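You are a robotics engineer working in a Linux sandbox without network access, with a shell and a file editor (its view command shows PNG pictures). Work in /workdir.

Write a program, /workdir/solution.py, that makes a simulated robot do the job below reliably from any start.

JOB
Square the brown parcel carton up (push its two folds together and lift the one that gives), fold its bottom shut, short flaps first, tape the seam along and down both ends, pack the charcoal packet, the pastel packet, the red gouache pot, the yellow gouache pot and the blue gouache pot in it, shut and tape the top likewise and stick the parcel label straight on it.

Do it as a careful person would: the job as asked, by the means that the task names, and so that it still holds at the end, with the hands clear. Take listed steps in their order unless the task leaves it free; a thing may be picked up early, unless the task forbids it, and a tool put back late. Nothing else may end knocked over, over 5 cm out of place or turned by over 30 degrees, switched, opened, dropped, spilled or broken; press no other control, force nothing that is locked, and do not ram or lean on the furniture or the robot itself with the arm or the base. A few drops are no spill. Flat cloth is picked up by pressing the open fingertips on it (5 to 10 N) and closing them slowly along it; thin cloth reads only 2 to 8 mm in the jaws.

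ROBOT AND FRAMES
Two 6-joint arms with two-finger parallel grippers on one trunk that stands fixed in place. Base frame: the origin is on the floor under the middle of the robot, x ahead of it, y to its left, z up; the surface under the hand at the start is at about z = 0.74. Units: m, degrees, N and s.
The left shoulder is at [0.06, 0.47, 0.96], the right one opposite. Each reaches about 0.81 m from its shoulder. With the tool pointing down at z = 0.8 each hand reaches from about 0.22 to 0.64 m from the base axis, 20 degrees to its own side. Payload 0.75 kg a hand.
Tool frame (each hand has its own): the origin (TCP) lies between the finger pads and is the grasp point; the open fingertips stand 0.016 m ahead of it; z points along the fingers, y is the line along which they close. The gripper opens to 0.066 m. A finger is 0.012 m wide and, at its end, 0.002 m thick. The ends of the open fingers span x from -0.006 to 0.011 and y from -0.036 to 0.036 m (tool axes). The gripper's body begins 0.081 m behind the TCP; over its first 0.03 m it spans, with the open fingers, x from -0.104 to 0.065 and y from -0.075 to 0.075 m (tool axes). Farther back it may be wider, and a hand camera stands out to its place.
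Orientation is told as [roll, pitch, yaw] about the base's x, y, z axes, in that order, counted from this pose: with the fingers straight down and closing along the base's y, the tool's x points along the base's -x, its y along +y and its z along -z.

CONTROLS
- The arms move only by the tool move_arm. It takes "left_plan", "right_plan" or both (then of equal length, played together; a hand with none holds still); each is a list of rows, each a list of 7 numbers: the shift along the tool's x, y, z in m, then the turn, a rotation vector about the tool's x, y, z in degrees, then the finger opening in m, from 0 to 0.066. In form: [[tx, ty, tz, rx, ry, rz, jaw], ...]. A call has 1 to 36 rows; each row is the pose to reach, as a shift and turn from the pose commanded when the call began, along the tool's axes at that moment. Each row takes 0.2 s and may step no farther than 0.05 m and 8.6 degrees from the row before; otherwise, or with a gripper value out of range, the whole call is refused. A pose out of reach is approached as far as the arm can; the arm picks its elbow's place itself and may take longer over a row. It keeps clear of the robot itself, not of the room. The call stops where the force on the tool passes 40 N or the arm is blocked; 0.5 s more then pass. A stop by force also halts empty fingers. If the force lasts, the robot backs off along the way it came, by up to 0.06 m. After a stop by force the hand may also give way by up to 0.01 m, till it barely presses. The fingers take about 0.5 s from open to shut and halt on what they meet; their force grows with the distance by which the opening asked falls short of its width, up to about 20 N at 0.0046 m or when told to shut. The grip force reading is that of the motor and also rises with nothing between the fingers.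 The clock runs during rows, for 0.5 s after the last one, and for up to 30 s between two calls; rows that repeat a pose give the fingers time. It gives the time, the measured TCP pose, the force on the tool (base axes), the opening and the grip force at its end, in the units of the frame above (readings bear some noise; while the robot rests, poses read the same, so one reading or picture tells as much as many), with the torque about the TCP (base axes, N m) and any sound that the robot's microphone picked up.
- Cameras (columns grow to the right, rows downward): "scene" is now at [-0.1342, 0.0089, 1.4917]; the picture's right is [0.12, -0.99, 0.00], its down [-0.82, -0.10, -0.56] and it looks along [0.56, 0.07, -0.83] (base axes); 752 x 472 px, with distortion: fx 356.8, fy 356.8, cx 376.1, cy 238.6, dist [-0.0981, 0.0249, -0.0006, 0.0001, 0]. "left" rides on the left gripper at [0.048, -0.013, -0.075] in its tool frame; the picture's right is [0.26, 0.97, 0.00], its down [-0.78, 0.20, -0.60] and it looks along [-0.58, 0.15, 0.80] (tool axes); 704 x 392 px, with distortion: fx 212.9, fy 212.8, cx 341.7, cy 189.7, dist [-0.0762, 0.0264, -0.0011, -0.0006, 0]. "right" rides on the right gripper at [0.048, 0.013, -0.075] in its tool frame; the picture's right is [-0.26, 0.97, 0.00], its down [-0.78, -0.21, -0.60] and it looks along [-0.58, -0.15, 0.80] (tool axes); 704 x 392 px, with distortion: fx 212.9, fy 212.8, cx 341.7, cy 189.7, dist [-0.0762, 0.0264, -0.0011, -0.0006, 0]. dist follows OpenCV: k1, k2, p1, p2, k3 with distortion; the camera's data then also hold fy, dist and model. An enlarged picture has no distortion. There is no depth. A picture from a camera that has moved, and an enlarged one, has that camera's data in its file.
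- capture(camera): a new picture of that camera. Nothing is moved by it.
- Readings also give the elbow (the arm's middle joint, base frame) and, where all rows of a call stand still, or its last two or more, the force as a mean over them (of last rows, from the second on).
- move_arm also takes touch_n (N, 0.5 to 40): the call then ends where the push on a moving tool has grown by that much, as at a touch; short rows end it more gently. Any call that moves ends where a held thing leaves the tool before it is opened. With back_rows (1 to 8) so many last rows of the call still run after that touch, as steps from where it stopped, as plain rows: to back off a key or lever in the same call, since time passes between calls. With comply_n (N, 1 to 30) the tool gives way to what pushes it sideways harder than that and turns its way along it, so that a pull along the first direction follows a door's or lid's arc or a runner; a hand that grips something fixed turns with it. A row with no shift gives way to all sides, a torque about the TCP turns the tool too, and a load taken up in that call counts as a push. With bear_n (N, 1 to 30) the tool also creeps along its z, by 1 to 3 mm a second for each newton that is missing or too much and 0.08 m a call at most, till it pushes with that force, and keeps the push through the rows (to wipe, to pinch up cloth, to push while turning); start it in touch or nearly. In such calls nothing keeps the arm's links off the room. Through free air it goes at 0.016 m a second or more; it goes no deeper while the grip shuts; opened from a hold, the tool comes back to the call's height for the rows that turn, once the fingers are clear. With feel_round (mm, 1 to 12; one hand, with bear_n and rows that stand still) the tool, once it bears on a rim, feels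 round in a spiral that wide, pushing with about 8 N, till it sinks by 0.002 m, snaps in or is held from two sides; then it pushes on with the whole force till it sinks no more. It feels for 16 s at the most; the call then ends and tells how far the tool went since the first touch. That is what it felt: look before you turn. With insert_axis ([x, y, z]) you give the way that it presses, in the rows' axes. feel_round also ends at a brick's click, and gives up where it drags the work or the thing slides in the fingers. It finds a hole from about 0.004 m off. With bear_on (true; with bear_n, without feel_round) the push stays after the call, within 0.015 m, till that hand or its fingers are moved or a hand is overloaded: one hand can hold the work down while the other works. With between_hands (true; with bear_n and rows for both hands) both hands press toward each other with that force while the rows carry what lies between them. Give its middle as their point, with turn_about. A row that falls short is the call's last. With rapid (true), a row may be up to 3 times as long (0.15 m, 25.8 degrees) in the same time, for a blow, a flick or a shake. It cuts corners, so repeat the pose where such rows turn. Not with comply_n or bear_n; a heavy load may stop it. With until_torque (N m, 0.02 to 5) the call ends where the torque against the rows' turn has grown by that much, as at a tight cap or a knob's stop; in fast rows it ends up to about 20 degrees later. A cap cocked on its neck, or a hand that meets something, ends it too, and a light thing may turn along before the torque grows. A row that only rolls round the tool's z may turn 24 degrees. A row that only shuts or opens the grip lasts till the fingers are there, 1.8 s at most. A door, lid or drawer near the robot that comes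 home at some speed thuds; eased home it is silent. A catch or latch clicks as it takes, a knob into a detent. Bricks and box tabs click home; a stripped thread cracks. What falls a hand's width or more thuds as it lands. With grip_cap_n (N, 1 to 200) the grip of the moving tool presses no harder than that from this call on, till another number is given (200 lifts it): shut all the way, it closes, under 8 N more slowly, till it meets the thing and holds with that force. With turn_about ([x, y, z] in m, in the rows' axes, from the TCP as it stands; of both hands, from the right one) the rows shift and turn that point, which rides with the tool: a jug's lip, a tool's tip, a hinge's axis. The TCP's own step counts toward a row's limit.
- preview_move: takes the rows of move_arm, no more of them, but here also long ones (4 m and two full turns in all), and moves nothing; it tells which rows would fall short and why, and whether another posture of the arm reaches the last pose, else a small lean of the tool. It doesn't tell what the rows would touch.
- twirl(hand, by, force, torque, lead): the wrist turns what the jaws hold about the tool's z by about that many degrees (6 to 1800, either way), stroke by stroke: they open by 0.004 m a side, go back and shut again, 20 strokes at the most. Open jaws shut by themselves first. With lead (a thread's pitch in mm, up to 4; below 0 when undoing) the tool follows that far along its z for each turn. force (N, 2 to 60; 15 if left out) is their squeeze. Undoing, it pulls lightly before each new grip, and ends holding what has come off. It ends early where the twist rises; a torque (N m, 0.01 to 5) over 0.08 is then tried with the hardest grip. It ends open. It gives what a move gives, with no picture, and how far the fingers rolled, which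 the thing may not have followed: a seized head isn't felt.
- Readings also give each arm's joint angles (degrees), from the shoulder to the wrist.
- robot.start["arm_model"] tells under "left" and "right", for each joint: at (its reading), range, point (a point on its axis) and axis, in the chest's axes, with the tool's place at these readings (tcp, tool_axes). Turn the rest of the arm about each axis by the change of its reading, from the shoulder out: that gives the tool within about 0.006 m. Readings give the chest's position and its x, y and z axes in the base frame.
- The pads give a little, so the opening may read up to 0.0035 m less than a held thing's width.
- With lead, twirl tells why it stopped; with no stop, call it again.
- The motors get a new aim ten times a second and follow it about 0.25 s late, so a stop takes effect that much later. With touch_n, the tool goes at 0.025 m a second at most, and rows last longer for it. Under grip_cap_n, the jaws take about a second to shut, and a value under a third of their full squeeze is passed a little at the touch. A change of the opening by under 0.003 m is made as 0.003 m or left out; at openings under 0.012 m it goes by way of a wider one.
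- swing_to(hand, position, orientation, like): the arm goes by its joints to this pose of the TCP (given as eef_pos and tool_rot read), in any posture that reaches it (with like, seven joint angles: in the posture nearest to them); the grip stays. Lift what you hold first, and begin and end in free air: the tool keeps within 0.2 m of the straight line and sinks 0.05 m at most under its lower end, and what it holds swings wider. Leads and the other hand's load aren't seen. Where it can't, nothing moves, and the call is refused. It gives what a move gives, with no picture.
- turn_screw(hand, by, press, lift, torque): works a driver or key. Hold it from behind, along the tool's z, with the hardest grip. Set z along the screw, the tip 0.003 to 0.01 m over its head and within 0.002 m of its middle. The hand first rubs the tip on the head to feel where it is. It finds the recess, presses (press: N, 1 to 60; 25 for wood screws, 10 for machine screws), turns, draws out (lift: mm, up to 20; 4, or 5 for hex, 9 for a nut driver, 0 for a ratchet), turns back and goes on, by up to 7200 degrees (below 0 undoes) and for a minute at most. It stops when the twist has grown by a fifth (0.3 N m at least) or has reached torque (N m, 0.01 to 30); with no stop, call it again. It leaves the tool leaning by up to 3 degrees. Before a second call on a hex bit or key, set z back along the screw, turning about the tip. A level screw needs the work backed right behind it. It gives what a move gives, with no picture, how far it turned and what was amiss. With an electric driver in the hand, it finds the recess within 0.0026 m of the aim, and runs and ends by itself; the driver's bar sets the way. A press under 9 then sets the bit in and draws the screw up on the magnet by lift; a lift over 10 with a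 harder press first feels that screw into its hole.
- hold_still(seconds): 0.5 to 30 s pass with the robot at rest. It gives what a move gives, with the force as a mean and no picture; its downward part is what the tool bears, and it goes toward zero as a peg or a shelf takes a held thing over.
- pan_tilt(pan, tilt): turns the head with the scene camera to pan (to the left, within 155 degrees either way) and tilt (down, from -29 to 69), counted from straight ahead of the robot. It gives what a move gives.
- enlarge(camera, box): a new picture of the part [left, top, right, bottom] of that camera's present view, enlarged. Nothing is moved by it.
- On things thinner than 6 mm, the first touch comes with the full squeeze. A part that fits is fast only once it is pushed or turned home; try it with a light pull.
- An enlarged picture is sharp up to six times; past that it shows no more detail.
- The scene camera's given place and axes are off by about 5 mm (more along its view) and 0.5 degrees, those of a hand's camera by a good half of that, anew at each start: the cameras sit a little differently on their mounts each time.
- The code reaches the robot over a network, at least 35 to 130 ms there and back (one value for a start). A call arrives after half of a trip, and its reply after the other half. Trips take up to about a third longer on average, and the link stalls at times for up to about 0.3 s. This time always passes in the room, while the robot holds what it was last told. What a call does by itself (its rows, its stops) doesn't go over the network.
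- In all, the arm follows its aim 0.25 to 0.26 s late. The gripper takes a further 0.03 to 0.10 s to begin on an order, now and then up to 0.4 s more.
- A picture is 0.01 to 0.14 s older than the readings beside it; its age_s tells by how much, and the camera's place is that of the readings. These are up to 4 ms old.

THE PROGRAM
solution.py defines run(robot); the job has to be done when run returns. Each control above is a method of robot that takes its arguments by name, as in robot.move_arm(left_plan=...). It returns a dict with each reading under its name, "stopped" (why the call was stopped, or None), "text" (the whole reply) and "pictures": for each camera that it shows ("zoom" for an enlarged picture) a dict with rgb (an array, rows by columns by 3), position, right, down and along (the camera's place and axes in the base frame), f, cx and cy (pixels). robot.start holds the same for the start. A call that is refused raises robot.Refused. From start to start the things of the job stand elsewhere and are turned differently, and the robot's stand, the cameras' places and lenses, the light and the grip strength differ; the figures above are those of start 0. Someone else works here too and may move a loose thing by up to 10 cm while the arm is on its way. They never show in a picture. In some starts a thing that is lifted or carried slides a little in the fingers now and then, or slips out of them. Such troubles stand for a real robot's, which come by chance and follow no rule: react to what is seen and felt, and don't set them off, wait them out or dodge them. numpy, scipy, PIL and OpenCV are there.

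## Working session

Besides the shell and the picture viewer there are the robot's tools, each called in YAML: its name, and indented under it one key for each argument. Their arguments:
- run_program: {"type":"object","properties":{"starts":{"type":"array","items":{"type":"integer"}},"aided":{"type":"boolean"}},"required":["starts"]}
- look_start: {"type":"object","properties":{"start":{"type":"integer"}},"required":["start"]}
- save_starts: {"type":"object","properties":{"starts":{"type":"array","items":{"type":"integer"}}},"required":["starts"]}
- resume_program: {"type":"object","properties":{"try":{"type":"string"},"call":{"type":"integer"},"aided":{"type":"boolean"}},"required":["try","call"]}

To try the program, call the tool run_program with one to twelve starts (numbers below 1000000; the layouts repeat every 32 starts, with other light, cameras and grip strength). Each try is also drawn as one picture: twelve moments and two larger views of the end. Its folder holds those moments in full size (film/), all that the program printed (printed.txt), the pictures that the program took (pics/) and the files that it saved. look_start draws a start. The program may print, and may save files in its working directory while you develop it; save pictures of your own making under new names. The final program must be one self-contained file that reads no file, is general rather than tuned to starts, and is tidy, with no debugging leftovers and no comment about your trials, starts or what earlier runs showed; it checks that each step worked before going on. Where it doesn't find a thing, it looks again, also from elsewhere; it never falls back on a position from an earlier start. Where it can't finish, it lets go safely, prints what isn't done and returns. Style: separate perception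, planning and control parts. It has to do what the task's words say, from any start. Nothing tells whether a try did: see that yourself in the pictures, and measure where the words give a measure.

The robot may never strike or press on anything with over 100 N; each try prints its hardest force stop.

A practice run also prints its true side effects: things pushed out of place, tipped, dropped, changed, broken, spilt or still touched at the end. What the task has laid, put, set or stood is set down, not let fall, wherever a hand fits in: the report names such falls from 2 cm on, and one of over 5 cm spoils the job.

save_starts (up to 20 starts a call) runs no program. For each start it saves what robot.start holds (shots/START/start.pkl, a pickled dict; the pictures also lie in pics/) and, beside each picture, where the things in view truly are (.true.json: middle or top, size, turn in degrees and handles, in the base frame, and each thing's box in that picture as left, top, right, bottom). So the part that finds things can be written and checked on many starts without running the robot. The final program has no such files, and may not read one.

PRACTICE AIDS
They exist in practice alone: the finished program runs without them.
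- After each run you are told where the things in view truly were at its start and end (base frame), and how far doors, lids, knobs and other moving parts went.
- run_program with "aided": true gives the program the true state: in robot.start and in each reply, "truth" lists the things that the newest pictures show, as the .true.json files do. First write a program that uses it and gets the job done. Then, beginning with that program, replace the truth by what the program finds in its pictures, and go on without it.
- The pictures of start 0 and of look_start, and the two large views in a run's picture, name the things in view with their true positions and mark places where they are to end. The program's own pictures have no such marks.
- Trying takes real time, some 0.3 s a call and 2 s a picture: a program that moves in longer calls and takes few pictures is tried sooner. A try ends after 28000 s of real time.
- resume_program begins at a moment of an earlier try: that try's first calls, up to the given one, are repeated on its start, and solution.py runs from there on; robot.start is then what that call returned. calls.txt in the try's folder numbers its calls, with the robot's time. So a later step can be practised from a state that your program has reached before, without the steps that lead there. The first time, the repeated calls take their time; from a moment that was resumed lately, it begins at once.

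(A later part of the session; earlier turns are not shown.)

```bash
cd /workdir; cat dev/src/d_plan.py dev/src/e_job.py
```

```text
# ======================================================================================
# Planning: hand poses
# ======================================================================================

SIGN = {LEFT: -1, RIGHT: 1}  # the end of the carton's x axis at which each hand works


def pitched(direction, pitch):
    cos, sin = cos_sin(pitch)
    return cos * unit(direction) - sin * Z


def level_jaws(direction, pitch):
    """Tool axes along a level direction, pitched down, closing sideways and with the camera underneath."""
    return tool_axes(pitched(direction, pitch), np.cross(Z, direction))


def with_point_at(point, rotation, local):
    """The tool pose that brings a point of the tool frame to a place."""
    return pose(point - rotation @ local, rotation)


def tip_corners(jaw):
    return FINGERTIP + block((-0.0055, 0.0055), (-jaw / 2 - 0.002, jaw / 2 + 0.002), (0.001,))


def touching(point, normal, rotation, jaw):
    """The fingertips over a point of a surface, with their nearest corner on it."""
    corners = tip_corners(jaw) @ rotation.T
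    middle = corners.mean(axis=0)
    return pose(point - middle - normal * ((corners - middle) @ normal).min(), rotation)


def both(poses_of, *arguments):
    """Paths for both hands, from a function of the hand and one waypoint's arguments."""
    return {hand: [poses_of(hand, *values) for values in zip(*arguments)] for hand in HANDS}


# Making room --------------------------------------------------------------------------

GUN_ASIDE = np.array([0.345, -0.295])
SQUARING_PLACE = np.array([0.485, 0.02, -90.0])


def outline(xs, ys, count=12):
    return block(np.linspace(*xs, count), np.linspace(*ys, count), (0.0,))


GUN_BULK = (drum(*GUN_ROLL[:2], ROLL_RADIUS, (0.0, 0.056)), block((-0.155, -0.03), (-0.03, 0.0), (0.0, 0.05)),
            block((-0.04, 0.0), (-0.03, 0.035), (0.0, 0.01)),
            np.vstack([drum(*GUN_ROLLER[:2], 0.016, (0.0, 0.058)), block((0.06,), (-0.03, 0.04), (0.0, 0.058))]))


def gun_hold(gun):
    """Straight down on the handle, with the hand's camera toward the roller."""
    return gun @ pose(GUN_HOLD + GUN_Z * Z, rolled(DOWN, 180))


def gun_aside(room, gun):
    """Where the gun lies least in the way: near the robot, and as far to the right as there is room."""
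    def cost(frame):
        gap = room.around(place(frame, np.vstack(GUN_BULK)))
        return np.linalg.norm(frame[:2, 3] - GUN_ASIDE) + 0.0005 * abs(yaw_of(frame)) - 5 * min(gap, 0.012)

    return min((level(GUN_ASIDE[0], y, TABLE_Z, yaw) for y in np.arange(-0.295, -0.2, 0.005) for yaw in (-6, 0, 6)), key=cost)


def squaring_place(room):
    """Where the flat carton, with the fingers beside both its folds, has room."""
    half = FLAT_HALF + CARD
    needed = np.vstack([outline((-half, half), (-0.137, 0.137), 30), outline((-half - 0.03, -half), (-0.045, 0.045)),
                        outline((half, half + 0.045), (-0.025, 0.025))])

    def cost(change):
        x, y, yaw = SQUARING_PLACE + change
        gap = room.around(place(level(x, y, TABLE_Z, yaw), needed))
        return np.linalg.norm(change * [1, 1, 0.004]) - 5 * min(gap, 0.012)

    changes = block(np.arange(-0.04, 0.021, 0.01), np.arange(-0.05, 0.051, 0.005), (-9, -6, -3, 0, 3, 6, 9))
    x, y, yaw = SQUARING_PLACE + min(changes, key=cost)
    return level(x, y, TABLE_Z, yaw)


def on_flat_carton(hand, flat, height):
    """The open fingertips over the flat carton's walls."""
    rotation = level_jaws(-SIGN[hand] * flat[:3, 0], 65)
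    return touching(place(flat, [SIGN[hand] * 0.125, 0.0, 0.008 + height]), Z, rotation, JAW_OPEN)


# Squaring -----------------------------------------------------------------------------

FRONT_CORNER = FINGERTIP + [-0.0055, 0.0, 0.001]
KNIFE_EDGE = FINGERTIP + [0.0, -JAW_OPEN / 2, 0.001]
OVERBEND = 135


def at_fold(hand, flat, angle, squeeze, height=0.0):
    """The left fingertips at the left fold, or the right hand's lower fingertip at the right one.

    Up to square the right fold rises round the crease next to it. Beyond, it stays and the left fold rises.
    """
    crease = np.array([LENGTH - FLAT_HALF, 0.0, CARD])
    (cos, sin), (cos_over, sin_over) = cos_sin(min(angle, 90)), cos_sin(max(angle - 90, 0))
    right = crease + WIDTH * np.array([cos, 0.0, sin]) - 0.001 * Z
    left = crease + LENGTH * np.array([-cos_over, 0.0, sin_over])
    left += [np.interp(angle, [30, 90], [0, -CARD]), 0.0, np.interp(angle, [30, 90], [0.001, 0.012])]
    inward = -SIGN[hand] * unit(right - left)
    if hand == LEFT:
        rotation = level_jaws(flat[:3, 0], np.interp(angle, [35, 88, 120], [74, 43, 25]))
        return with_point_at(place(flat, left + squeeze * inward + height * Z), rotation, FRONT_CORNER)
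    rotation = tool_axes(pitched(-flat[:3, 0], np.interp(angle, [10, 60, 90, 140], [75, 45, 45, 25])), Z)
    return with_point_at(place(flat, right + squeeze * inward + height * Z), rotation, KNIFE_EDGE)


# Moving the carton --------------------------------------------------------------------

FOLDING_PLACE = np.array([0.35, 0.0, -90.0])
TAPING_PLACE = np.array([0.357, -0.068, -36.0])
BOTTOM_UP_Z, UPRIGHT_Z = TABLE_Z + LONG_HINGE + FLAP, TABLE_Z + LID


def standing(spot, height):
    return level(spot[0], spot[1], height, spot[2])


def round_short_flap(hand, carton, angle=90.0, bend=0.0, back=0.0):
    """The jaws round the free edge of a short flap, which is bent outward; the walls are at the given angle."""
    wall = np.array([*cos_sin(angle), 0.0])
    outward = SIGN[hand] * np.cross(wall, Z)
    flap = turn(wall, SIGN[hand] * bend) @ Z
    point = SIGN[hand] * LENGTH / 2 * X + CARD / 2 * outward + 0.04 * wall + SHORT_HINGE * Z + 0.062 * flap
    cos, sin = cos_sin(20)
    return backed(carton @ pose(point, tool_axes(-cos * flap - sin * wall, np.cross(flap, wall))), back)


def at_end_wall(hand, carton, gap, pitch=70.0, height=0.015):
    """The open fingertips side by side, a gap away from an end wall."""
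    outward = SIGN[hand] * X
    return carton @ touching((END + gap) * outward + height * Z, outward, level_jaws(-outward, pitch), JAW_OPEN)


def down_to_end_wall(hand, carton):
    """From the side of the hand's shoulder, past the upright flaps."""
    above = at_end_wall(hand, carton, 0.025, 85, 0.085)
    nearer = carton[:3, 1] * np.sign((SHOULDER[hand] - carton[:3, 3]) @ carton[:3, 1])
    return [shifted(above, 0.06 * nearer + 0.04 * Z), above, at_end_wall(hand, carton, 0.015)]


# Folding ------------------------------------------------------------------------------

PUSHING_JAW, HOLDING_JAW = 0.04, 0.052
HOLDING_AXES = level_jaws(X - 0.35 * Y, 50)


def on_flap(hinge, inward, angle, rotation, jaw, depth=0.0, radius=0.05):
    """Fingertips on the outer face of a flap that is folded in by an angle, in the carton's frame."""
    cos, sin = cos_sin(angle)
    normal = sin * Z - cos * inward
    return touching(hinge + radius * (sin * inward + cos * Z) + (CARD / 2 - depth) * normal, normal, rotation, jaw)


def on_short_flap(hand, carton, angle):
    """The hands' cameras face each other, for that is their slimmer side."""
    inward = -SIGN[hand] * X
    rotation = rolled(level_jaws(inward, np.interp(angle, [60, 150], [65, 88])), 180)
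    return carton @ on_flap(SHORT_HINGE * Z - (END - CARD / 2) * inward, inward, angle, rotation, PUSHING_JAW)


def on_long_flap(hand, carton, angle, depth=0.0):
    """The left hand has the far flap and reaches it along the seam, so that it can go on to hold both."""
    inward = SIGN[hand] * Y
    hinge = LONG_HINGE * Z - (SIDE - CARD / 2) * inward + SIGN[hand] * np.interp(angle, [50, 90], [0, 0.025]) * X
    if hand == RIGHT:
        return carton @ on_flap(hinge, inward, angle, level_jaws(Y, 50), PUSHING_JAW, depth, 0.058)
    return carton @ on_flap(hinge, inward, angle, HOLDING_AXES, HOLDING_JAW, depth, np.interp(angle, [30, 90], [0.062, 0.044]))


def astride_seam(carton, depth):
    """The left fingertips on both long flaps, toward their near end."""
    return carton @ touching(np.array([-0.055, 0.0, LID - depth]), Z, HOLDING_AXES, HOLDING_JAW)


def beside_seam(carton, depth):
    """The left fingertips on the far flap, out of the tape gun's way."""
    return carton @ touching(np.array([-0.02, 0.06, LID - depth]), Z, level_jaws(X - 1.5 * Y, 42), HOLDING_JAW)


# Taping -------------------------------------------------------------------------------

# Each waypoint: the roller's place along the seam, its height over the lid, and the rise of the handle.
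OVER_FAR_END = (0.115, 0.04, 100)


@dataclass(frozen=True)
class Stroke:
    """The roller comes by some waypoints, feels its way to the carton, rolls along it and leaves it."""
    coming: tuple
    inward: tuple
    rolling: tuple
    leaving: tuple


UP_FAR_WALL = Stroke(((0.165, 0.035, 105), (0.168, -0.048, 117), (0.156, -0.048, 117)), (-1, 0, 0),
                     ((0, -0.01, 115), (0, 0.035, 110)), (OVER_FAR_END,))
ALONG_FAR_HALF = Stroke(((0.108, 0.042, 102), (0.108, 0.03, 102)), (0, -1, 0), ((0.02, 0, 95),), ())
ALONG_NEAR_HALF = Stroke(((0.03, 0.04, 80), (0.03, 0.03, 80)), (0, -1, 0),
                         ((-0.04, 0, 68), (-0.11, 0, 52), (-0.135, 0, 50)), ((-0.16, 0.01, 48),))
DOWN_NEAR_WALL = Stroke(((-0.168, -0.016, 38), (-0.156, -0.016, 35)), (1, 0, 0),
                        ((0, -0.052, 35), (0, -0.052, 55)), ((-0.16, -0.04, 60), (-0.158, 0.04, 75)))
STROKES = (UP_FAR_WALL, ALONG_FAR_HALF, ALONG_NEAR_HALF, DOWN_NEAR_WALL)


def gun_on(carton, along, height, rise):
    """The gun over the seam; it leans a little toward the shoulder where the arm would be too stretched."""
    cos, sin = cos_sin(rise)
    handle = sin * Z - cos * X
    upright = np.column_stack([-handle, np.cross(Y, handle), -Y])
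    for lean in range(0, 14, 2):
        gun = carton @ with_point_at(np.array([along, 0.0, LID + height]), turn(X, lean) @ upright, ROLLER)
        if stretch(RIGHT, gun @ gun_grip()) < EASY_STRETCH:
            break
    return gun


def laying_down(gun, grip):
    """Hand poses from where the hanging gun's roller meets the table, to where the gun lies as given."""
    start = gun @ pose(np.zeros(3), turn(Y, 36)) @ grip
    lowest = place(start @ invert(grip), np.vstack(GUN_BULK))[:, 2].min()
    start = pose(np.r_[gun_hold(gun)[:2, 3], start[2, 3] + TABLE_Z - lowest], start[:3, :3])
    return [start, pose(place(gun, grip[:3, 3]), gun_hold(gun)[:3, :3])]


def beyond_carton(carton):
    """A gun pose on the way between its resting place and the far end of the seam."""
    return shifted(gun_on(carton, 0.15, 0.02, 105), -0.1 * carton[:3, 1])


def lifting(gun):
    return shifted(gun_hold(gun), [0.0, -0.015, 0.19])


def way_to_seam(gun, carton):
    """Gun poses from where it hangs over its resting place to above the far end of the seam."""
    high = shifted(lifting(gun) @ invert(gun_grip()), [0.0, -0.03, 0.08])
    return [high] + swung(high, beyond_carton(carton)) + [gun_on(carton, *OVER_FAR_END)]


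def swung(first, second, count=8):
    """Gun poses from one to the other, with the roller on a straight line."""
    middle = pose(ROLLER)
    return [blend(first @ middle, second @ middle, share) @ invert(middle) for share in np.linspace(0, 1, count + 1)[1:]]


# ======================================================================================
# The job
# ======================================================================================

WORK_AREA = {FLAT_CARTON: ([0.37, 0.03], 0.17), GUN: ([0.38, -0.27], 0.16), LABEL: ([0.42, -0.42], 0.15)}


class Job:
    def __init__(self, robot):
        self.arms = Arms(robot)
        self.eyes = Eyes(self.arms)
        self.gun = self.gun_home = self.grip = self.carton = None

    def reach(self, paths, **options):
        """Brings hands to the start of their paths."""
        for hand, path in paths.items():
            self.arms.travel(hand, path)

    def park(self, hands=HANDS):
        for hand in hands:
            self.arms.park(hand)

    def hover(self, thing, frame, paths_for):
        """Brings the hands near a thing, and again if it has been moved meanwhile. Gives its frame."""
        for _ in range(4):
            self.reach(paths_for(frame))
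            before, frame = frame, self.eyes.find(thing, frame[:2, 3])
            moved, turned = apart(before, frame)
            if moved < 0.015 and turned < 10 and not self.arms.parked(*paths_for(frame)):
                return frame
        raise Trouble(f"the {thing.name} does not stay put")

    # Getting ready --------------------------------------------------------------------

    def calibrate(self):
        arms, eyes = self.arms, self.eyes
        arms.grip({hand: JAW_OPEN for hand in HANDS})
        for hand in HANDS:
            arms.synchronise(hand)
            arms.glide(hand, [PARK_JOINTS])
        eyes.turn_head(0)
        eyes.learn_table_hue()
        for hand in HANDS:
            seen = 0
            for joints in SURVEY_POSTURES:
                arms.glide(hand, [joints, joints])
                seen += eyes.sight_fingertips(hand)
            arms.glide(hand, [PARK_JOINTS])
            if seen < len(SURVEY_POSTURES):
                raise Trouble(f"the {hand} fingertips are not to be seen")
        if eyes.update_calibration() > 0.002:
            raise Trouble("the camera and the arms do not agree")

    def feel_table(self, hand, tool):
        """Touches the table from just above it, and corrects the calibration by what is felt."""
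        arms = self.arms
        corners = tip_corners(JAW_OPEN)
        arms.follow({hand: raised(tool, TABLE_Z + 0.002 - place(tool, corners)[:, 2].min())}, step=0.01)
        if arms.feel_down(hand) and place(arms.measured(hand), corners)[:, 2].min() < TABLE_Z + 0.0055:
            self.eyes.calibration.touches += [(hand, arms.told(hand), corners, TABLE_Z)] * 3
            self.eyes.update_calibration()
        arms.move({hand: raised(tool, 0.015)}, step=0.01)

    def draw_gun_aside(self):
        arms, eyes = self.arms, self.eyes
        gun = self.hover(GUN, eyes.find(GUN, *WORK_AREA[GUN]),
                         lambda frame: {RIGHT: [raised(gun_hold(frame), 0.1), gun_hold(frame)]})
        self.gun_home = gun
        arms.park(RIGHT)
        self.gun = gun_aside(eyes.room([place(gun, corners) for corners in GUN_BULK]), gun)
        self.grasp_gun(gun)
        arms.follow({RIGHT: gun_hold(self.gun)}, step=0.012)
        self.let_go_of_gun()

    def grasp_gun(self, gun, force=FULL_GRIP, later=()):
        """Takes the lying gun by its handle, in a posture that also suits later poses."""
        arms = self.arms
        arms.grip({RIGHT: JAW_OPEN})
        gun = self.hover(GUN, gun, lambda frame: {RIGHT: [raised(gun_hold(frame), 0.1), gun_hold(frame), *later]})
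        arms.follow({RIGHT: [raised(gun_hold(gun), 0.05), gun_hold(gun)]}, step=0.015)
        arms.grip({RIGHT: 0.0}, force)
        if abs(arms.width(RIGHT) - HANDLE_WIDTH) > 0.005:
            raise Trouble("the gun's handle is not in the jaws")
        return gun

    def let_go_of_gun(self):
        self.arms.grip({RIGHT: JAW_OPEN})
        self.arms.follow({RIGHT: raised(self.arms.wanted(RIGHT), 0.12)})

    def lay_carton_ready(self):
        """Slides the flat carton to where the fingers can get at both folds. Gives its frame."""
        arms, eyes = self.arms, self.eyes
        self.park()
        flat = eyes.find(FLAT_CARTON, *WORK_AREA[FLAT_CARTON])
        goal = squaring_place(eyes.room(FLAT_CARTON.at(flat)))
        for attempt in range(4):
            moved, turned = apart(flat, goal)
            if moved < 0.008 + 0.004 * attempt and turned < 3 + attempt:
                return flat
            flat = self.hover(FLAT_CARTON, flat, lambda frame: both(on_flat_carton, [frame, frame, goal], [0.08, 0, 0]))
            arms.follow(both(on_flat_carton, [flat] * 2, [0.02, -0.004]), step=0.012)
            show(arms, 'pressed')
            arms.follow(both(on_flat_carton, [goal], [-0.004]), step=0.012, angle=2)
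            show(arms, 'dragged')
            arms.follow(both(on_flat_carton, [goal], [0.08]))
            flat = eyes.find(FLAT_CARTON, goal[:2, 3], 0.15)
            print('flat', mm(flat[:2, 3]), yaw_of(flat).round(1), 'goal', mm(goal[:2, 3]), yaw_of(goal).round(1))
        raise Trouble("the flat carton cannot be slid into the clear")

    # Squaring -------------------------------------------------------------------------

    def open_carton(self, flat, height):
        """Pushes the folds together and lifts the right one, to well beyond square for the creases to set."""
        arms = self.arms

        def folds(angles, squeezes):
            return both(lambda hand, angle, squeeze: at_fold(hand, flat, angle, squeeze, height * (hand == RIGHT)),
                        angles, squeezes)

        beside = folds([2], [-0.012])
        arms.follow({hand: [raised(path[0], 0.06), raised(path[0], 0.02)] for hand, path in beside.items()})
        for hand in HANDS:
            self.feel_table(hand, beside[hand][0])
        for _ in range(3):
            arms.follow(folds([2, 2], [-0.008, -0.003]), step=0.005, hold=1)
            show(arms, 'beside')
            if max(abs(arms.lag(hand)[2]) for hand in HANDS) < 0.001:
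                break
            arms.take_up_lag(*HANDS)
            arms.follow({hand: raised(path[0], 0.012) for hand, path in beside.items()})
        arms.follow(folds([2], [0.012]), step=0.005, hold=1)
        show(arms, 'pre'); angles('wall')
        for rising in np.array_split(np.arange(4, 91, 2), 4):
            arms.follow(folds(rising, np.interp(rising, [35, 90], [0.012, 0.007])), step=0.012)
            show(arms, 'th%d' % rising[-1]); angles('wall')
        beyond = np.arange(95, OVERBEND + 1, 5)
        arms.follow(folds(beyond, [0.005] * len(beyond)), step=0.015)
        show(arms, 'over'); angles('wall')
        arms.wait(30)
        back = np.arange(OVERBEND - 5, 84, -5)
        arms.follow(folds(back, np.interp(back, [90, 110], [0.002, 0.007])), step=0.015)
        along = flat[:3, 0]
        arms.follow({LEFT: [shifted(arms.wanted(LEFT), offset) for offset in (0.03 * (Z - along), 0.15 * Z - 0.05 * along)],
                     RIGHT: [shifted(arms.wanted(RIGHT), offset) for offset in (0.04 * along, 0.06 * (Z + along))]},
                    step=0.012)
        angles('wall')

    def stand_up(self, carton, angle):
        """Takes the lying carton by its short bottom flaps, squares it and stands it on its top flaps."""
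        arms = self.arms
        goal = standing(FOLDING_PLACE, BOTTOM_UP_Z)
        square = lying(*carton[:2, 3], yaw_of(carton))
        lifted = pose([0.45, 0.02, 0.93], goal[:3, :3] @ turn(X, 90))
        frames = [raised(square, 0.05), lifted, raised(blend(lifted, goal, 0.5), 0.025), raised(goal, 0.03)]
        approach = both(round_short_flap, [raised(carton, 0.06), carton, carton], [angle] * 3, [0] * 3, [0.065, 0.05, 0])
        carrying = both(round_short_flap, frames, [90] * 4, [0, 10, 10, 10])
        arms.grip({hand: 0.055 for hand in HANDS})
        self.reach({hand: approach[hand] + carrying[hand] for hand in HANDS})
        arms.follow(approach, step=0.02)
        arms.grip({hand: 0.0 for hand in HANDS}, 8)
        show(arms, 'pinch'); angles('wall', 'bottom')
        arms.follow(both(round_short_flap, [raised(square, 0.01)]), angle=3)
        show(arms, 'squared'); angles('wall')
        arms.follow(carrying, step=0.02, angle=4)
        show(arms, 'up'); angles('wall')
        arms.follow(both(round_short_flap, [goal], [90], [10]), step=0.012)
        show(arms, 'down'); angles('wall')
        arms.grip({hand: PUSHING_JAW for hand in HANDS})
        arms.follow(both(round_short_flap, [goal], [90], [10], [0.055]))
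        angles()
        self.carton = Carton(goal)

    def carry(self, spot, lift):
        """Squeezes the carton between the hands and takes it to another place."""
        arms, carton = self.arms, self.carton.frame
        goal = standing(spot, carton[2, 3])
        frames = [raised(blend(carton, goal, share), lift) for share in np.linspace(0, 1, 7)] + [goal]
        approach = {hand: down_to_end_wall(hand, carton) for hand in HANDS}
        carrying = both(at_end_wall, [carton] + frames, [-0.007] * 9)
        arms.grip({hand: JAW_OPEN for hand in HANDS})
        self.reach({hand: approach[hand] + carrying[hand] for hand in HANDS})
        arms.follow(approach)
        arms.follow({hand: path[0] for hand, path in carrying.items()}, step=0.008, hold=1)
        show(arms, 'squeezed'); angles('wall')
        self.carton, held = None, self.carton
        arms.follow(carrying, step=0.015, angle=3)
        self.carton = replace(held, frame=goal)
        show(arms, 'carried', q=True); angles('wall')
        arms.follow({hand: down_to_end_wall(hand, goal)[::-1] for hand in HANDS})

    # Folding --------------------------------------------------------------------------

    def fold_short_flaps(self, start, most, seconds):
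        """Bends the short flaps in well beyond level, for them to stay about level."""
        arms, carton = self.arms, self.carton.frame
        inward = np.linspace(start - 20, most, 20)
        paths = both(on_short_flap, [raised(carton, 0.06)] + [carton] * 20, np.r_[inward[0], inward])
        arms.grip({hand: PUSHING_JAW for hand in HANDS})
        self.reach(paths)
        arms.follow(paths, step=0.015)
        self.carton = replace(self.carton, short=(90, 90))
        show(arms, 'short', q=True); angles('bottom', 'wall')
        arms.wait(seconds)
        arms.follow(both(on_short_flap, [carton] * 6 + [raised(carton, 0.06)], np.r_[np.linspace(most, 60, 6), 60]))
        angles('bottom', 'wall')

    def fold_long_flaps(self, start):
        """Folds the long flaps shut, and leaves the left hand holding both down."""
        arms, carton = self.arms, self.carton.frame
        inward = np.linspace(start - 22, 90, 12)
        paths = both(on_long_flap, [raised(carton, 0.07)] + [carton] * 12, np.r_[inward[0], inward])
        arms.grip({LEFT: HOLDING_JAW, RIGHT: PUSHING_JAW})
        self.reach(paths)
        arms.follow(paths, step=0.015)
        arms.follow(both(on_long_flap, [carton], [90], [0.014]), step=0.005, hold=10)
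        self.carton = replace(self.carton, long=(90, 90))
        show(arms, 'long'); angles('bottom', 'wall')
        arms.follow({LEFT: [on_long_flap(LEFT, carton, 90, 0.008), astride_seam(carton, 0.008), astride_seam(carton, 0.016)]},
                    step=0.012)
        arms.busy.add(LEFT)
        arms.follow({RIGHT: raised(on_long_flap(RIGHT, carton, 90), 0.06)})
        show(arms, 'astride'); angles('bottom')

    # Taping ---------------------------------------------------------------------------

    def take_gun(self):
        """Lifts the gun in a light grip, so that it swings down onto its rest, and then grips it hard."""
        arms, carton = self.arms, self.carton.frame
        later = way_to_seam(self.gun, carton) + [gun_on(carton, *waypoint) for stroke in STROKES for waypoint in stroke.coming]
        gun = self.grasp_gun(self.gun, 15, [lifting(self.gun)] + [frame @ gun_grip() for frame in later])
        arms.busy.add(RIGHT)
        self.grip = gun_grip()
        arms.load[RIGHT] = (GUN_MASS, place(invert(self.grip), GUN_WEIGHT_AT))
        arms.follow({RIGHT: lifting(gun)}, step=0.015, hold=3)
        arms.grip({RIGHT: 0.0}, FULL_GRIP)
        show(arms, 'lifted', [RIGHT], True)
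        self.move_gun(way_to_seam(gun, carton))

    def move_gun(self, frames, **options):
        self.arms.follow({RIGHT: [frame @ self.grip for frame in frames]}, **options)

    def roll(self, waypoints, **options):
        self.move_gun([gun_on(self.carton.frame, *waypoint) for waypoint in waypoints], **options)
        gunrep(self, np.array(waypoints[-1]))

    def stroke(self, stroke, force):
        """Lays tape along one face of the carton. Gives how often it was heard coming off the roll."""
        arms, inward = self.arms, np.array(stroke.inward, float)
        normal = -self.carton.frame[:3, :3] @ [inward[0], 0.0, inward[1]]
        heard = arms.sounds.count("rip")
        self.roll(stroke.coming[:-1], step=0.015)
        spot = np.array(stroke.coming[-1], float)
        self.roll([spot], step=0.005, hold=2)
        free = arms.force(RIGHT) @ normal
        for _ in range(14):
            missing = force - (arms.force(RIGHT) @ normal - free)
            if missing < 0.5:
                break
            spot += inward * np.clip(0.0007 * missing, 0.002, 0.006)
            self.roll([spot], step=0.005, hold=2)
        for waypoint in stroke.rolling:
            self.roll([np.where(inward, spot, waypoint)], step=0.007, angle=3)
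        if stroke.leaving:
            self.roll(stroke.leaving, step=0.012)
        return arms.sounds.count("rip") - heard

    def tape(self):
        arms, carton = self.arms, self.carton.frame
        self.grip = self.eyes.held_gun()
        self.stroke(UP_FAR_WALL, 8)
        self.stroke(ALONG_FAR_HALF, 8)
        arms.follow({LEFT: [raised(astride_seam(carton, 0.0), 0.02), beside_seam(carton, -0.02), beside_seam(carton, 0.016)]},
                    step=0.015)
        self.stroke(ALONG_NEAR_HALF, 8)
        self.stroke(DOWN_NEAR_WALL, 8)
        self.roll([(0.0, 0.045, 90), OVER_FAR_END])

    def put_gun_down(self, place_for_it):
        """Stands the gun on its roller and lowers the handle, in a light grip that lets it swing back."""
        arms, beyond = self.arms, beyond_carton(self.carton.frame)
        touching_down, lying_flat = laying_down(place_for_it, self.grip)
        high = shifted(touching_down @ invert(self.grip), [0.0, -0.03, 0.11])
        self.move_gun([beyond] + swung(beyond, high))
        arms.follow({RIGHT: [shifted(touching_down, [0.0, -0.01, 0.05]), raised(touching_down, 0.01)]})
        arms.follow({RIGHT: raised(touching_down, -0.004)}, step=0.005)
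        show(arms, 'toe', [RIGHT], True); print(tru('red tape gun'))
        arms.grip({RIGHT: 0.0}, 12)
        arms.load[RIGHT] = NO_LOAD
        arms.follow({RIGHT: lying_flat}, step=0.012)
        show(arms, 'flat', [RIGHT]); print(tru('red tape gun'))
        self.grip, self.gun = None, place_for_it
        arms.busy.discard(RIGHT)
        self.let_go_of_gun()
```

```bash
cd /workdir; cat dev/overlay.py dev/exp.py dev/build.py dev/dry.py dev/out.sh dev/rep.py dev/lg.py dev/ds.py
```

```text
# ---- DEV OVERLAY ----
import sys,pickle,glob,copy,traceback,time,os
np.set_printoptions(precision=3,suppress=True,linewidth=200)
mm=lambda v:np.round(np.asarray(v)*1e3).astype(int)
class DEV: n=0; log=[]; snaps={}; truth={}; shots=[]; job=None; dry=False
_call=Arms.call
def _dcall(s,name,**kw):
    r=_call(s,name,**kw); DEV.n+=1
    for t in r.get('truth',[]): DEV.truth[t['name'].replace('brown parcel ','')]=t
    DEV.now={t['name'].replace('brown parcel ',''):t for t in r.get('truth',[])}
    DEV.log.append((DEV.n,name,{k:v for k,v in kw.items() if 'plan' not in k},{k:v for k,v in r.items() if k not in('pictures','text')},{h:s.aim[h].wanted for h in HANDS}))
    if r.get('stopped'): print(f'  [{DEV.n}] STOP',r['stopped'][:70])
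    if r.get('heard') and 'rip' not in r['heard'] and 'snap' not in r['heard']: print(f'  [{DEV.n}] heard',r['heard'])
    return r
Arms.call=_dcall
def show(arms,tag,hs=HANDS,q=False):
    print(f'[{DEV.n}] {tag}',' | '.join(f"{h[0]} p{mm(arms.measured(h)[:3,3])} e{mm(arms.lag(h))} w{arms.width(h)*1e3:.0f}"+(f" q{arms.joints(h).round().astype(int)}" if q else "") for h in hs))
def angles(*keys):
    print('   T',' '.join(sorted('%s=%d'%(''.join(w[0] for w in n.split()[1:3]),t['now']) for n,t in DEV.now.items() if 'now' in t and (not keys or any(k in n for k in keys)))))
def keep(tag,pic,arms,**extra):
    DEV.shots.append(dict(tag=tag,n=DEV.n,pic={**pic,'rgb':cv2.imencode('.png',pic['rgb'])[1]},truth=copy.deepcopy(DEV.truth),now=copy.deepcopy(DEV.now),tool={h:arms.measured(h) for h in HANDS},width={h:arms.width(h) for h in HANDS},**extra))
import io
class _P(pickle.Pickler):
    def persistent_id(s,o):
        if o is DEV.robot: return '@robot'
        if isinstance(o,Thing): return '#'+o.name
        if isinstance(o,type) and globals().get(o.__name__) is o and o.__module__==__name__: return o.__name__
class _U(pickle.Unpickler):
    def persistent_load(s,k): return DEV.robot if k=='@robot' else [t for t in GOODS+(GUN,LABEL,FLAT_CARTON) if t.name==k[1:]][0] if k[0]=='#' else globals()[k]
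def _dumps(o):
    import copyreg
    def red(x): return (object.__new__,(type(x),),x.__dict__)
    f=io.BytesIO(); p=_P(f); p.dispatch_table={c:red for c in globals().values() if isinstance(c,type) and c.__module__==__name__ and not issubclass(c,Exception)}; p.dump(o); return f.getvalue()
def snap(name):
    j=DEV.job; j.arms.reading={k:v for k,v in j.arms.reading.items() if k!='pictures'}
    DEV.snaps[name]=(DEV.n,_dumps((j,DEV.truth))); print(f'== {name} @{DEV.n} t={j.arms.reading.get("t")}')
def restore(run,name,start='*'):
    C=[]
    for f in sorted(glob.glob('/workdir/runs/%03d_start%s/snap.pkl'%(run,start))):
        S=pickle.load(open(f,'rb'))
        if name not in S: continue
        j,t=_U(io.BytesIO(S[name][1])).load(); r=j.arms.reading; r0=DEV.robot.start
        C.append((sum(np.abs(np.subtract(r[h+'_joint angles'],r0[h+'_joint angles'])).sum() for h in HANDS)+abs(r['t']-r0['t']),len(C),S,j,t,f))
    d,_,DEV.snaps,DEV.job,DEV.truth,f=min(C); DEV.n=DEV.snaps[name][0]; DEV.now=dict(DEV.truth); print('restored',f[14:-9],name,round(d,1)); return DEV.job
def truebox():
    T=DEV.now
    try:
        W={k:np.array(T['carton %s wall'%k]['centre']) for k in('left','right') if 'carton %s wall'%k in T}
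        if len(W)==2:
            c=(W['left']+W['right'])/2; u=W['right']-W['left']; return '%s y%.0f'%(mm(c),np.degrees(np.arctan2(u[1],u[0])))
        t=T['carton inside']; return 'in %s y%s'%(mm(t['top']),t['yaw'])
    except KeyError: return None
_look=Eyes.look
def _dlook(s,point,radius,*a,**k):
    c=s.arms.call
    def cc(name,**kw):
        r=c(name,**kw)
        if 'zoom' in r.get('pictures',{}): keep(sys._getframe(3).f_code.co_name,r['pictures']['zoom'],s.arms,mount=s.calibration.mount,hue=s.table_hue,q={h:s.arms.joints(h) for h in HANDS})
        return r
    s.arms.call=cc
    try: return _look(s,point,radius,*a,**k)
    finally: del s.arms.call
Eyes.look=_dlook
def truegun(like):
    t=DEV.now.get('red tape gun')
    if DEV.dry or not t: return None
    c=np.array(t['centre']); R=Rotation.align_vectors([np.array(t['handles'][0])-c,like[:3,1]],[[-.094,-.0165,0],Y],weights=[np.inf,1])[0].as_matrix()
    return pose(c-GUN_Z*R[:,2],R)
def rollererr(G):
    T=truegun(G); return None if T is None else mm(place(invert(G),place(T,ROLLER))-ROLLER)
def trueframe(like):
    T=DEV.now; t=T.get('carton inside')
    if not t: return like
    return level(*t['top'][:2],like[2,3],yaw_of(like)+wrap(t['yaw']-yaw_of(like),180))
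def gunrep(J,w):
    if DEV.dry: return
    C=trueframe(J.carton.frame); T=truegun(J.arms.measured(RIGHT)@invert(J.grip)); L=invert(C)@T if T is not None else np.eye(4); r=DEV.log[-1][3]
    print(DEV.n,*mm(w[:2]),int(w[2]),'>',*mm(place(L,ROLLER)-LID*Z),round(np.degrees(np.arctan2(-L[2,0],L[0,0]))),'e',*mm(J.arms.lag(RIGHT)@C[:3,:3])[::2],'F',*(J.arms.force(RIGHT)@C[:3,:3])[::2].round().astype(int),'b',*mm(C[:2,3]),round(yaw_of(C)),r.get('heard') or '')
def cal(J): c=J.eyes.calibration; print('cal',len(c.sightings),len(c.touches)//3,mm(c.mount[:3,3]),turn_vector(c.mount[:3,:3]).round(1),c.offset[LEFT].round(1),c.offset[RIGHT].round(1))
def tru(name):
    t=DEV.truth.get(name); return t and '%s %s y%s t%s'%(name,mm(t.get('centre',t.get('top'))),t.get('yaw'),t.get('tilt'))
def fr(F): return 'None' if F is None else '%s y%.0f'%(mm(F[:3,3]),yaw_of(F))
def dev_run(robot,main):
    sys.stdout=open('out.txt','w',buffering=1); DEV.dry=getattr(robot,'dry',False) is True; DEV.robot=robot
    try: main(robot)
    except Exception: print(' < '.join('%s:%d'%(f.name,f.lineno) for f in traceback.extract_tb(sys.exc_info()[2])[::-1][:7]),'\nERROR',repr(sys.exc_info()[1])[:300])
    finally:
        if not DEV.dry and getattr(DEV,'away',True): robot.pan_tilt(pan=150,tilt=0)
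        pickle.dump(DEV.log,open('log.pkl','wb')); pickle.dump(DEV.snaps,open('snap.pkl','wb')); pickle.dump(DEV.shots,open('shots.pkl','wb'))
def main(robot):
    J=restore(48,'long'); A=J.arms
    J.park([RIGHT]); J.carton=J.eyes.standing_carton(J.carton)
    J.take_gun(); snap('gun')
    J.tape(); snap('taped'); J.eyes.held_gun()
    J.put_gun_down(J.gun); snap('down'); print(tru('red tape gun'))
    A.follow({LEFT:beside_seam(J.carton.frame,-.06)}); A.busy.clear(); J.park(); J.carton=J.eyes.standing_carton(J.carton); angles()
def run(robot): dev_run(robot,main)
"""build.py [dev 'python lines for the overlay config']  -> /workdir/solution.py"""
import sys,glob
src=''.join(open(f).read() for f in sorted(glob.glob('/workdir/dev/src/*.py')))
if len(sys.argv)>1:
    src+='\n\n'+open('/workdir/dev/overlay.py').read()+'\n'+open('/workdir/dev/exp.py').read()
open('/workdir/solution.py','w').write(src.rstrip()+'\n')
"""offline kinematic dry run of solution.py: perception returns what is expected; warns of jumps, stretched arms, table/deck/hand-hand contact"""
import sys,os,pickle,re,traceback,numpy as np
sys.path.insert(0,'/workdir'); os.makedirs('/tmp/dry',exist_ok=True); os.chdir('/tmp/dry'); sys.dont_write_bytecode=True
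import solution as S
from scipy.spatial import ConvexHull
class Fake:
    dry=True
    class Refused(Exception): pass
    start=pickle.load(open('/workdir/shots/3/start.pkl','rb'))
    def __getattr__(s,name):
        def f(**kw):
            if name in('capture','enlarge'): p=s.start['pictures']; return dict(stopped=None,pictures={**p,'zoom':p['scene']})
            for k in('left_plan','right_plan'):
                if k in kw: assert len(kw[k])<=36; W.t+=.2*len(kw[k])/(1+('left_plan' in kw and 'right_plan' in kw))
            W.t+=.6+kw.get('seconds',0); return dict(stopped=None)
        return f
class W: t=0; seen=set(); world={}; width={}
A=S.Arms
A.measured=(lambda o:lambda s,h:s.aim[h].wanted if hasattr(s,'aim') else o(s,h))(A.measured)
A.joints=(lambda o:lambda s,h:s.aim[h].joints if hasattr(s,'aim') else o(s,h))(A.joints)
def _force(s,h):
    J=S.DEV.job
    if J.grip is None: return np.zeros(3)
    C=J.carton.frame; r=S.place(S.invert(C)@s.wanted(h)@S.invert(J.grip),S.ROLLER); dz=S.LID+.012-r[2]; du=S.END+.012-abs(r[0])
    return C[:3,:3]@(np.zeros(3) if min(dz,du)<0 else 900*dz*S.Z if dz<du else 700*du*np.sign(r[0])*S.X)
A.force=_force
A.feel_down=lambda s,*a,**k:False
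S.Eyes.sight_fingertips=lambda s,h:2; S.Eyes.update_calibration=lambda s:0
S.refine=lambda v,e,f,start,steps:np.array(start,float); S.agreement=lambda *a:(1,1,0)
S.Room.around=lambda s,p:.02
def caller(): return [f for f in traceback.extract_stack() if f.filename.endswith('solution.py')]
S.locate=lambda v,t,near,reach:S.level(*near,t.foot,-90 if t is S.FLAT_CARTON else 0)
A.width=(lambda o:lambda s,h:o(s,h) if not hasattr(s,'jaw') else s.jaw[h] or {'gun':.022,'ite':.043,'goo':.043,'lab':.0005}.get(next((k for f in caller()[::-1] for k in('gun','ite','goo','lab') if k in f.name),0),.004))(A.width)
if os.path.exists('/workdir/dev/dry_patch.py'): exec(open('/workdir/dev/dry_patch.py').read())
def warn(kind,msg):
    w=[f for f in caller() if f.name not in('roll','move_gun','stroke','hover','look_again','_send','move','follow','glide','travel','reach','run','dev_run','park')][-1]
    if (kind,w.lineno) not in W.seen: W.seen.add((kind,w.lineno)); print(f'   ! {msg} in {w.name}:{w.lineno} {w.line[:60]}')
BODY=[S.block((-.03,.03),(-.075,.075),(-.16,-.081)),S.block((-.104,0),(-.025,.025),(-.12,-.081)),S.block((0,.065),(-.02,.02),(-.11,-.07))]
def cloud(T): return np.vstack([S.place(T,b) for b in BODY])
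def dense(B): return np.vstack([(B[:,None]*w+B[None]*(1-w)).reshape(-1,3) for w in(.5,.25,.1)])
HC=np.vstack([dense(b) for b in BODY])
def arm_cloud(h,q,w):
    T,p,_=S.chain(h,q); F=np.array([[x,sd*(w/2+.012),z] for x in(-.008,.012) for sd in(-1,1) for z in np.arange(-.08,.017,.016)])
    L=np.vstack([np.linspace(a,b,12) for a,b in((p[2],p[4]),(p[4],S.backed(T,.15)[:3,3]))])
    out=[S.place(T,HC),S.place(T,F),L-.03*S.Z]
    if h=='right' and s_load(h): out+=[S.place(T@S.invert(S.DEV.job.grip),dense(b[::3])) for b in S.GUN_BULK]
    return np.vstack(out)
def s_load(h): return getattr(S.DEV.job,'grip',None) is not None
def gap(P,solids):
    g=9
    for B in solids:
        E=np.array([B[4]-B[0],B[2]-B[0],B[1]-B[0]]); n=np.linalg.norm(E,axis=1); L=(P-B[0])@(E/n[:,None]).T
        g=min(g,np.linalg.norm(np.maximum(np.maximum(-L,L-n),0),axis=1).min())
    return g
_send=A._send
def send(s,aims,opt):
    for h,a in aims.items():
        Q=np.array([x.joints for x in a]); j=abs(np.diff(Q,axis=0)).max()
        if j>22: warn('j'+h,f'{h} jump {j:.0f}')
        if Q[:,2].min()<50: warn('q'+h,f'{h} q3min {Q[:,2].min():.0f}')
        P=np.vstack([cloud(x.wanted) for x in a])
        if P[:,2].min()<.765: warn('t'+h,f'{h} body z {P[:,2].min():.3f}')
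        if P[P[:,0]<.19,2].min(initial=1)<.845: warn('d'+h,f'{h} over deck z {P[P[:,0]<.19,2].min():.3f}')
    C=getattr(S.DEV.job,'carton',None)
    if isinstance(C,S.Carton) and any(f.name=='glide' or f.name=='move_gun' and not any(g.name=='stroke' for g in caller()) for f in caller()):
        for h,a in aims.items():
            g=min(gap(arm_cloud(h,x.joints,s.jaw[h]),C.solids()) for x in a[1:])
            if g<.02: warn('c'+h,f'{h} glides {g*1e3:.0f} mm from carton')
    n=max(map(len,aims.values())); g=9
    for i in range(n):
        T=[aims[h][min(i,len(aims[h])-1)].wanted if h in aims else s.aim[h].wanted for h in S.HANDS]
        if np.linalg.norm(T[0][:3,3]-T[1][:3,3])<.4:
            for a,b in((0,1),(1,0)):
                P=S.place(S.invert(T[b]),np.vstack([S.place(T[a],(x[:,None]*w+x[None]*(1-w)).reshape(-1,3)) for x in BODY for w in(.5,.25)]))
                for B in BODY: g=min(g,np.linalg.norm(np.maximum(np.maximum(B.min(0)-P,P-B.max(0)),0),axis=1).min())
    if g<.02: warn('h',f'hands {g*1e3:.0f} mm apart')
    return _send(s,aims,opt)
A._send=send
S.show=S.angles=lambda *a,**k:None
S.run(Fake()); sys.stdout=sys.__stdout__; print(''.join(l for l in open('out.txt') if re.search(sys.argv[1] if sys.argv[1:] else '!|ERROR|<|==',l)),'t',round(W.t))
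#!/bin/bash
# out.sh [regex]: out.txt of every start of the newest run
cd /workdir; N=${N:-$(ls runs | grep -E '^[0-9]' | sort -n | tail -1 | cut -c1-3)}
for d in runs/${N}_*; do echo "#### $d"; grep -E "${1:-.}" $d/out.txt | cut -c1-${W:-170} | tail -${T:-60}; done
"""rep.py run start from to: true roller per call"""
from ds import *
r,s,a,b=map(int,sys.argv[1:5]); C=None
for n,name,kw,rp,w in pickle.load(open('/workdir/runs/%03d_start%d/log.pkl'%(r,s),'rb')):
    T={t['name'].replace('brown parcel ',''):t for t in rp.get('truth',[])}
    if 'carton inside' in T: t=T['carton inside']; C=level(*t['top'][:2],.876 if t['top'][2]>.88 else .793,wrap(t['yaw']+45,180)-45)
    if a<=n<=b and name=='move_arm' and 'red tape gun' in T:
        t=T['red tape gun']; like=w[RIGHT]@invert(gun_grip()); c=np.array(t['centre']); R=Rotation.align_vectors([np.array(t['handles'][0])-c,like[:3,1]],[[-.094,-.0165,0],Y],weights=[np.inf,1])[0].as_matrix()
        L=invert(C)@pose(c-GUN_Z*R[:,2],R); W=invert(C)@like
        print(n,mm(place(W,ROLLER)-LID*Z),'>',mm(place(L,ROLLER)-LID*Z),round(np.degrees(np.arctan2(-L[2,0],L[0,0]))),'box',mm(C[:2,3]),round(yaw_of(C)),[round(T[k]['now']) for k in('carton front bottom flap','carton back bottom flap') if k in T],rp.get('heard') or '')
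"""lg.py run start from to [names]: truth per call"""
import sys,pickle,numpy as np
r,s,a,b=map(int,sys.argv[1:5]); keys=sys.argv[5:] or ['carton']
for n,name,kw,rp,w in pickle.load(open('/workdir/runs/%03d_start%d/log.pkl'%(r,s),'rb')):
    if a<=n<=b:
        T={t['name'].replace('brown parcel ',''):t for t in rp.get('truth',[])}
        f=lambda t:'%s%s'%((np.array(t.get('centre',t.get('top')))*1e3).round().astype(int),' '.join('%s%s'%(k[0],t[k]) for k in('yaw','tilt','now') if k in t))
        print(n,name[:4],' | '.join(f(T[k]) if k in T else '-' for k in keys),*[(np.array(rp[h+'_eef_pos'])*1e3).round().astype(int) for h in('left','right') if h+'_eef_pos' in rp],rp.get('heard') or '')
import sys,glob,pickle,cv2,numpy as np,os
sys.dont_write_bytecode=True
for f in sorted(glob.glob('/workdir/dev/src/*.py')): exec(compile(open(f).read(),f,'exec'))
np.set_printoptions(precision=3,suppress=True,linewidth=200)
mm=lambda v:np.round(np.asarray(v)*1e3).astype(int)
def folders(run): return sorted(glob.glob('/workdir/runs/%03d_*'%run),key=lambda d:int(d.split('start')[-1]))
def shots(run,tag=None,start=None):
    out=[]
    for d in folders(run):
        st=int(d.split('start')[-1])
        if start is not None and st not in np.atleast_1d(start) or not os.path.exists(d+'/shots.pkl'): continue
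        for s in pickle.load(open(d+'/shots.pkl','rb')):
            if tag is None or s['tag'].startswith(tag):
                s['pic']['rgb']=cv2.imdecode(s['pic']['rgb'],1); s['start']=st; s['run']=run; out.append(s)
    return out
def tile(ims,cols,scale=1,labels=None,out='/workdir/dev/a.png'):
    h,w=ims[0].shape[:2]; w,h=int(w*scale),int(h*scale); I=[]
    for i,im in enumerate(ims):
        im=cv2.resize(np.ascontiguousarray(im[:,:,::-1] if im.ndim==3 else np.dstack([im]*3)),(w,h),interpolation=cv2.INTER_AREA)
        if labels: cv2.putText(im,str(labels[i]),(3,14),0,.5,(0,0,0),3); cv2.putText(im,str(labels[i]),(3,14),0,.5,(0,255,255),1)
        I.append(im)
    I+=[np.zeros_like(I[0])]*(-len(I)%cols); cv2.imwrite(out,np.vstack([np.hstack(I[i:i+cols]) for i in range(0,len(I),cols)]))
def sheet(S,cols,scale): tile([s['pic']['rgb'] for s in S],cols,scale,['%d %s %d'%(s['start'],s['tag'],s['n']) for s in S])
def proj(c,P):
    P=np.atleast_2d(P)-c['position']; z=P@c['along']; x=P@c['right']/z; y=P@c['down']/z
    k1,k2,p1,p2,k3=c.get('dist',[0]*5); r=x*x+y*y; g=1+k1*r+k2*r*r
    return np.column_stack([c['f']*(x*g+2*p1*x*y+p2*(r+2*x*x))+c['cx'],c.get('fy',c['f'])*(y*g+p1*(r+2*y*y)+2*p2*x*y)+c['cy']])
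def onz(c,uv,z):
    uv=np.atleast_2d(np.asarray(uv,float)); K=np.array([[c['f'],0,c['cx']],[0,c.get('fy',c['f']),c['cy']],[0,0,1]])
    n=cv2.undistortPointsIter(uv.reshape(-1,1,2),K,np.asarray(c.get('dist',np.zeros(5)),float),None,None,(3,40,1e-8)).reshape(-1,2)
    d=n[:,:1]*c['right']+n[:,1:]*c['down']+c['along']; return c['position']+d*((z-c['position'][2])/d[:,2:])
def cuboid(t):
    s=np.array(t['size'])/2; return place(level(*t['centre'],t['yaw']),np.array(list(itertools.product(*[(-x,x) for x in s]))))
def nudged(c,v):
    R=Rotation.from_rotvec(v[3:]).as_matrix(); return {**c,'position':c['position']+v[:3],**{k:R@c[k] for k in('right','down','along')}}
def truecam(S):
    """camera correction from truth boxes"""
    obs=[]
    for s in S:
        H,W=s['pic']['rgb'].shape[:2]
        for n,t in s['now'].items():
            if 'box' in t and n in('charcoal packet','pastel packet','parcel label','parcel goods board','label feeder') and min(t['box'][:2])>2 and t['box'][2]<W-3 and t['box'][3]<H-3: obs.append((s['pic'],cuboid(t),np.array(t['box']),n))
    def res(v):
        o=[]
        for c,P,b,n in obs: p=proj(nudged(c,v),P); o.append(np.r_[p.min(0),p.max(0)]-b)
        return np.r_[np.ravel(o),v[:3]/.01,v[3:]/.02]
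    r=least_squares(res,np.zeros(6),loss='cauchy',x_scale=.005); return r.x,r.fun[:-6].reshape(-1,4),[o[3] for o in obs]
def hue(st,run):
    v=View(shots(run,'flat',st)[0]['pic']); P=np.array([[x,y,.74] for x in np.arange(.55,.66,.02) for y in np.arange(-.05,.25,.02)])
    return np.median(v.sample(v.red,P)),np.median(v.sample(v.yellow,P))
g8=lambda e:np.clip(128+127*e,0,255).astype(np.uint8)
def draw(im,v,solids,c=(0,255,255)):
    for s in solids: cv2.polylines(im,[cv2.convexHull(v.project(s).round().astype(np.int32))],True,c,1)
    return im
```

```bash
cd /workdir; cat runs/050_start5/out.txt | cut -c1-150; ls runs/050_start5 runs/050_start5/film; ls runs | tail -5
```

```text
restored 048_start5 long 0.0
   seen [380 -68] [-31.  95.  94.  90.  90.] 0.79 0.93 | true in [373 -70 921] y-32.0
[140] lifted r p[ 287 -317  955] e[0 1 2] w22 q[  34  -12  124    0   68 -154]
== gun @142 t=384.9
   gun 49 [-2 -3] -1 0.92 0.64 roller err [ 3 -2  4]
144 168 -48 117 > 170 7 -54 117 e -1 -2 F -14 -7 b 372 -71 -32 
145 156 -48 117 > 155 6 -53 118 e -1 -3 F -13 -8 b 372 -71 -32 
146 150 -48 117 > 153 3 -59 117 e 2 -8 F 19 -1 b 372 -71 -32 
147 150 -10 115 > 151 4 -21 116 e 0 -8 F 4 -7 b 372 -71 -32 
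148 150 35 110 > 152 6 24 111 e 1 -8 F 6 -6 b 372 -71 -32 
149 115 40 100 > 118 6 33 101 e 2 -5 F 5 -6 b 372 -71 -32 
150 108 42 102 > 110 3 39 102 e 1 -1 F -11 -13 b 372 -71 -32 
151 108 30 102 > 110 5 26 102 e 0 -2 F -10 -14 b 372 -71 -32 
152 108 24 102 > 110 4 15 102 e 1 -8 F 11 2 b 372 -71 -32 
153 20 24 95 > 22 2 16 96 e 2 -7 F 7 3 b 372 -71 -32 
155 30 40 80 > 31 1 34 81 e 0 -4 F 2 5 b 373 -68 -32 
156 30 30 80 > 31 3 28 80 e -1 0 F 3 5 b 373 -69 -32 
157 30 24 80 > 32 4 23 80 e -1 1 F 3 5 b 372 -70 -32 
158 30 19 80 > 31 3 18 80 e -1 1 F 3 5 b 372 -70 -32 
159 30 13 80 > 31 3 12 80 e -1 0 F 2 5 b 372 -70 -32 
160 30 8 80 > 30 4 11 81 e -1 5 F 3 6 b 372 -70 -32 rip
161 30 3 80 > 31 4 11 80 e -2 9 F 1 8 b 372 -70 -32 
162 30 0 80 > 32 3 11 80 e -2 12 F 2 9 b 372 -70 -32 
163 30 -2 80 > 31 4 11 80 e -2 15 F 2 10 b 372 -70 -32 
164 30 -4 80 > 31 4 11 80 e -2 17 F 2 11 b 372 -70 -32 
165 30 -6 80 > 29 3 11 81 e -2 19 F 2 11 b 372 -70 -32 
166 30 -8 80 > 29 3 11 81 e -2 21 F 1 12 b 372 -70 -32 
167 30 -10 80 > 29 3 11 81 e -2 23 F 1 13 b 372 -70 -32 
168 -40 -10 68 > -7 -4 12 60 e 5 15 F 5 1 b 372 -70 -32 rip
169 -110 -10 52 > -81 -8 12 44 e 4 8 F 8 -3 b 372 -70 -32 rip, rip, rip
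170 -135 -10 50 > -107 -7 12 42 e 4 7 F 9 -2 b 372 -70 -32 rip
171 -160 10 48 > -164 -2 2 51 e 0 -3 F 11 -10 b 372 -70 -32 
172 -168 -16 38 > -173 -4 -24 41 e -1 -2 F 14 -7 b 372 -70 -32 
173 -156 -16 35 > -160 -5 -25 38 e 0 -3 F -2 1 b 372 -70 -32 
174 -150 -16 35 > -152 -3 -27 37 e -1 -6 F -14 -3 b 372 -70 -32 
175 -150 -52 35 > -155 -3 -62 39 e 0 -2 F -2 1 b 372 -70 -32 
176 -150 -52 55 > -156 -4 -63 58 e -1 -6 F -11 -2 b 372 -70 -32 
177 -158 40 75 > -165 -1 33 78 e -1 -5 F -1 -10 b 372 -70 -32 
178 115 40 100 > 114 4 34 101 e 1 -4 F -11 -14 b 372 -70 -32 snap
== taped @178 t=451.0
   gun 54 [-56  -4] -19 0.91 0.72 roller err [-75 -64  15]
[183] toe r p[ 286 -305  874] e[-1  0 -1] w22 q[  42   -8  139  -13   40 -134]
red tape gun [ 332 -283  851] y5.0 t36
[185] flat r p[ 286 -306  762] e[1 0 2] w22
red tape gun [ 327 -283  769] y6.0 t0
== down @187 t=472.0
red tape gun [ 327 -283  769] y6.0 t0
   seen [378 -69] [-30.  95.  97.  91.  91.] 1.0 0.94 | true in [372 -70 921] y-32.0
   T fb=90 rb=95 rw=91
runs/050_start5:
calls.txt
film
film.png
log.pkl
out.txt
pics
printed.txt
shots.pkl
snap.pkl
solution.py

runs/050_start5/film:
00_348s.png
01_369s.png
02_369s.png
03_390s.png
04_390s.png
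05_411s.png
06_411s.png
07_434s.png
08_434s.png
09_460s.png
10_460s.png
11_484s.png
046_start6
047_start5
048_start5
049_start5
050_start5
```

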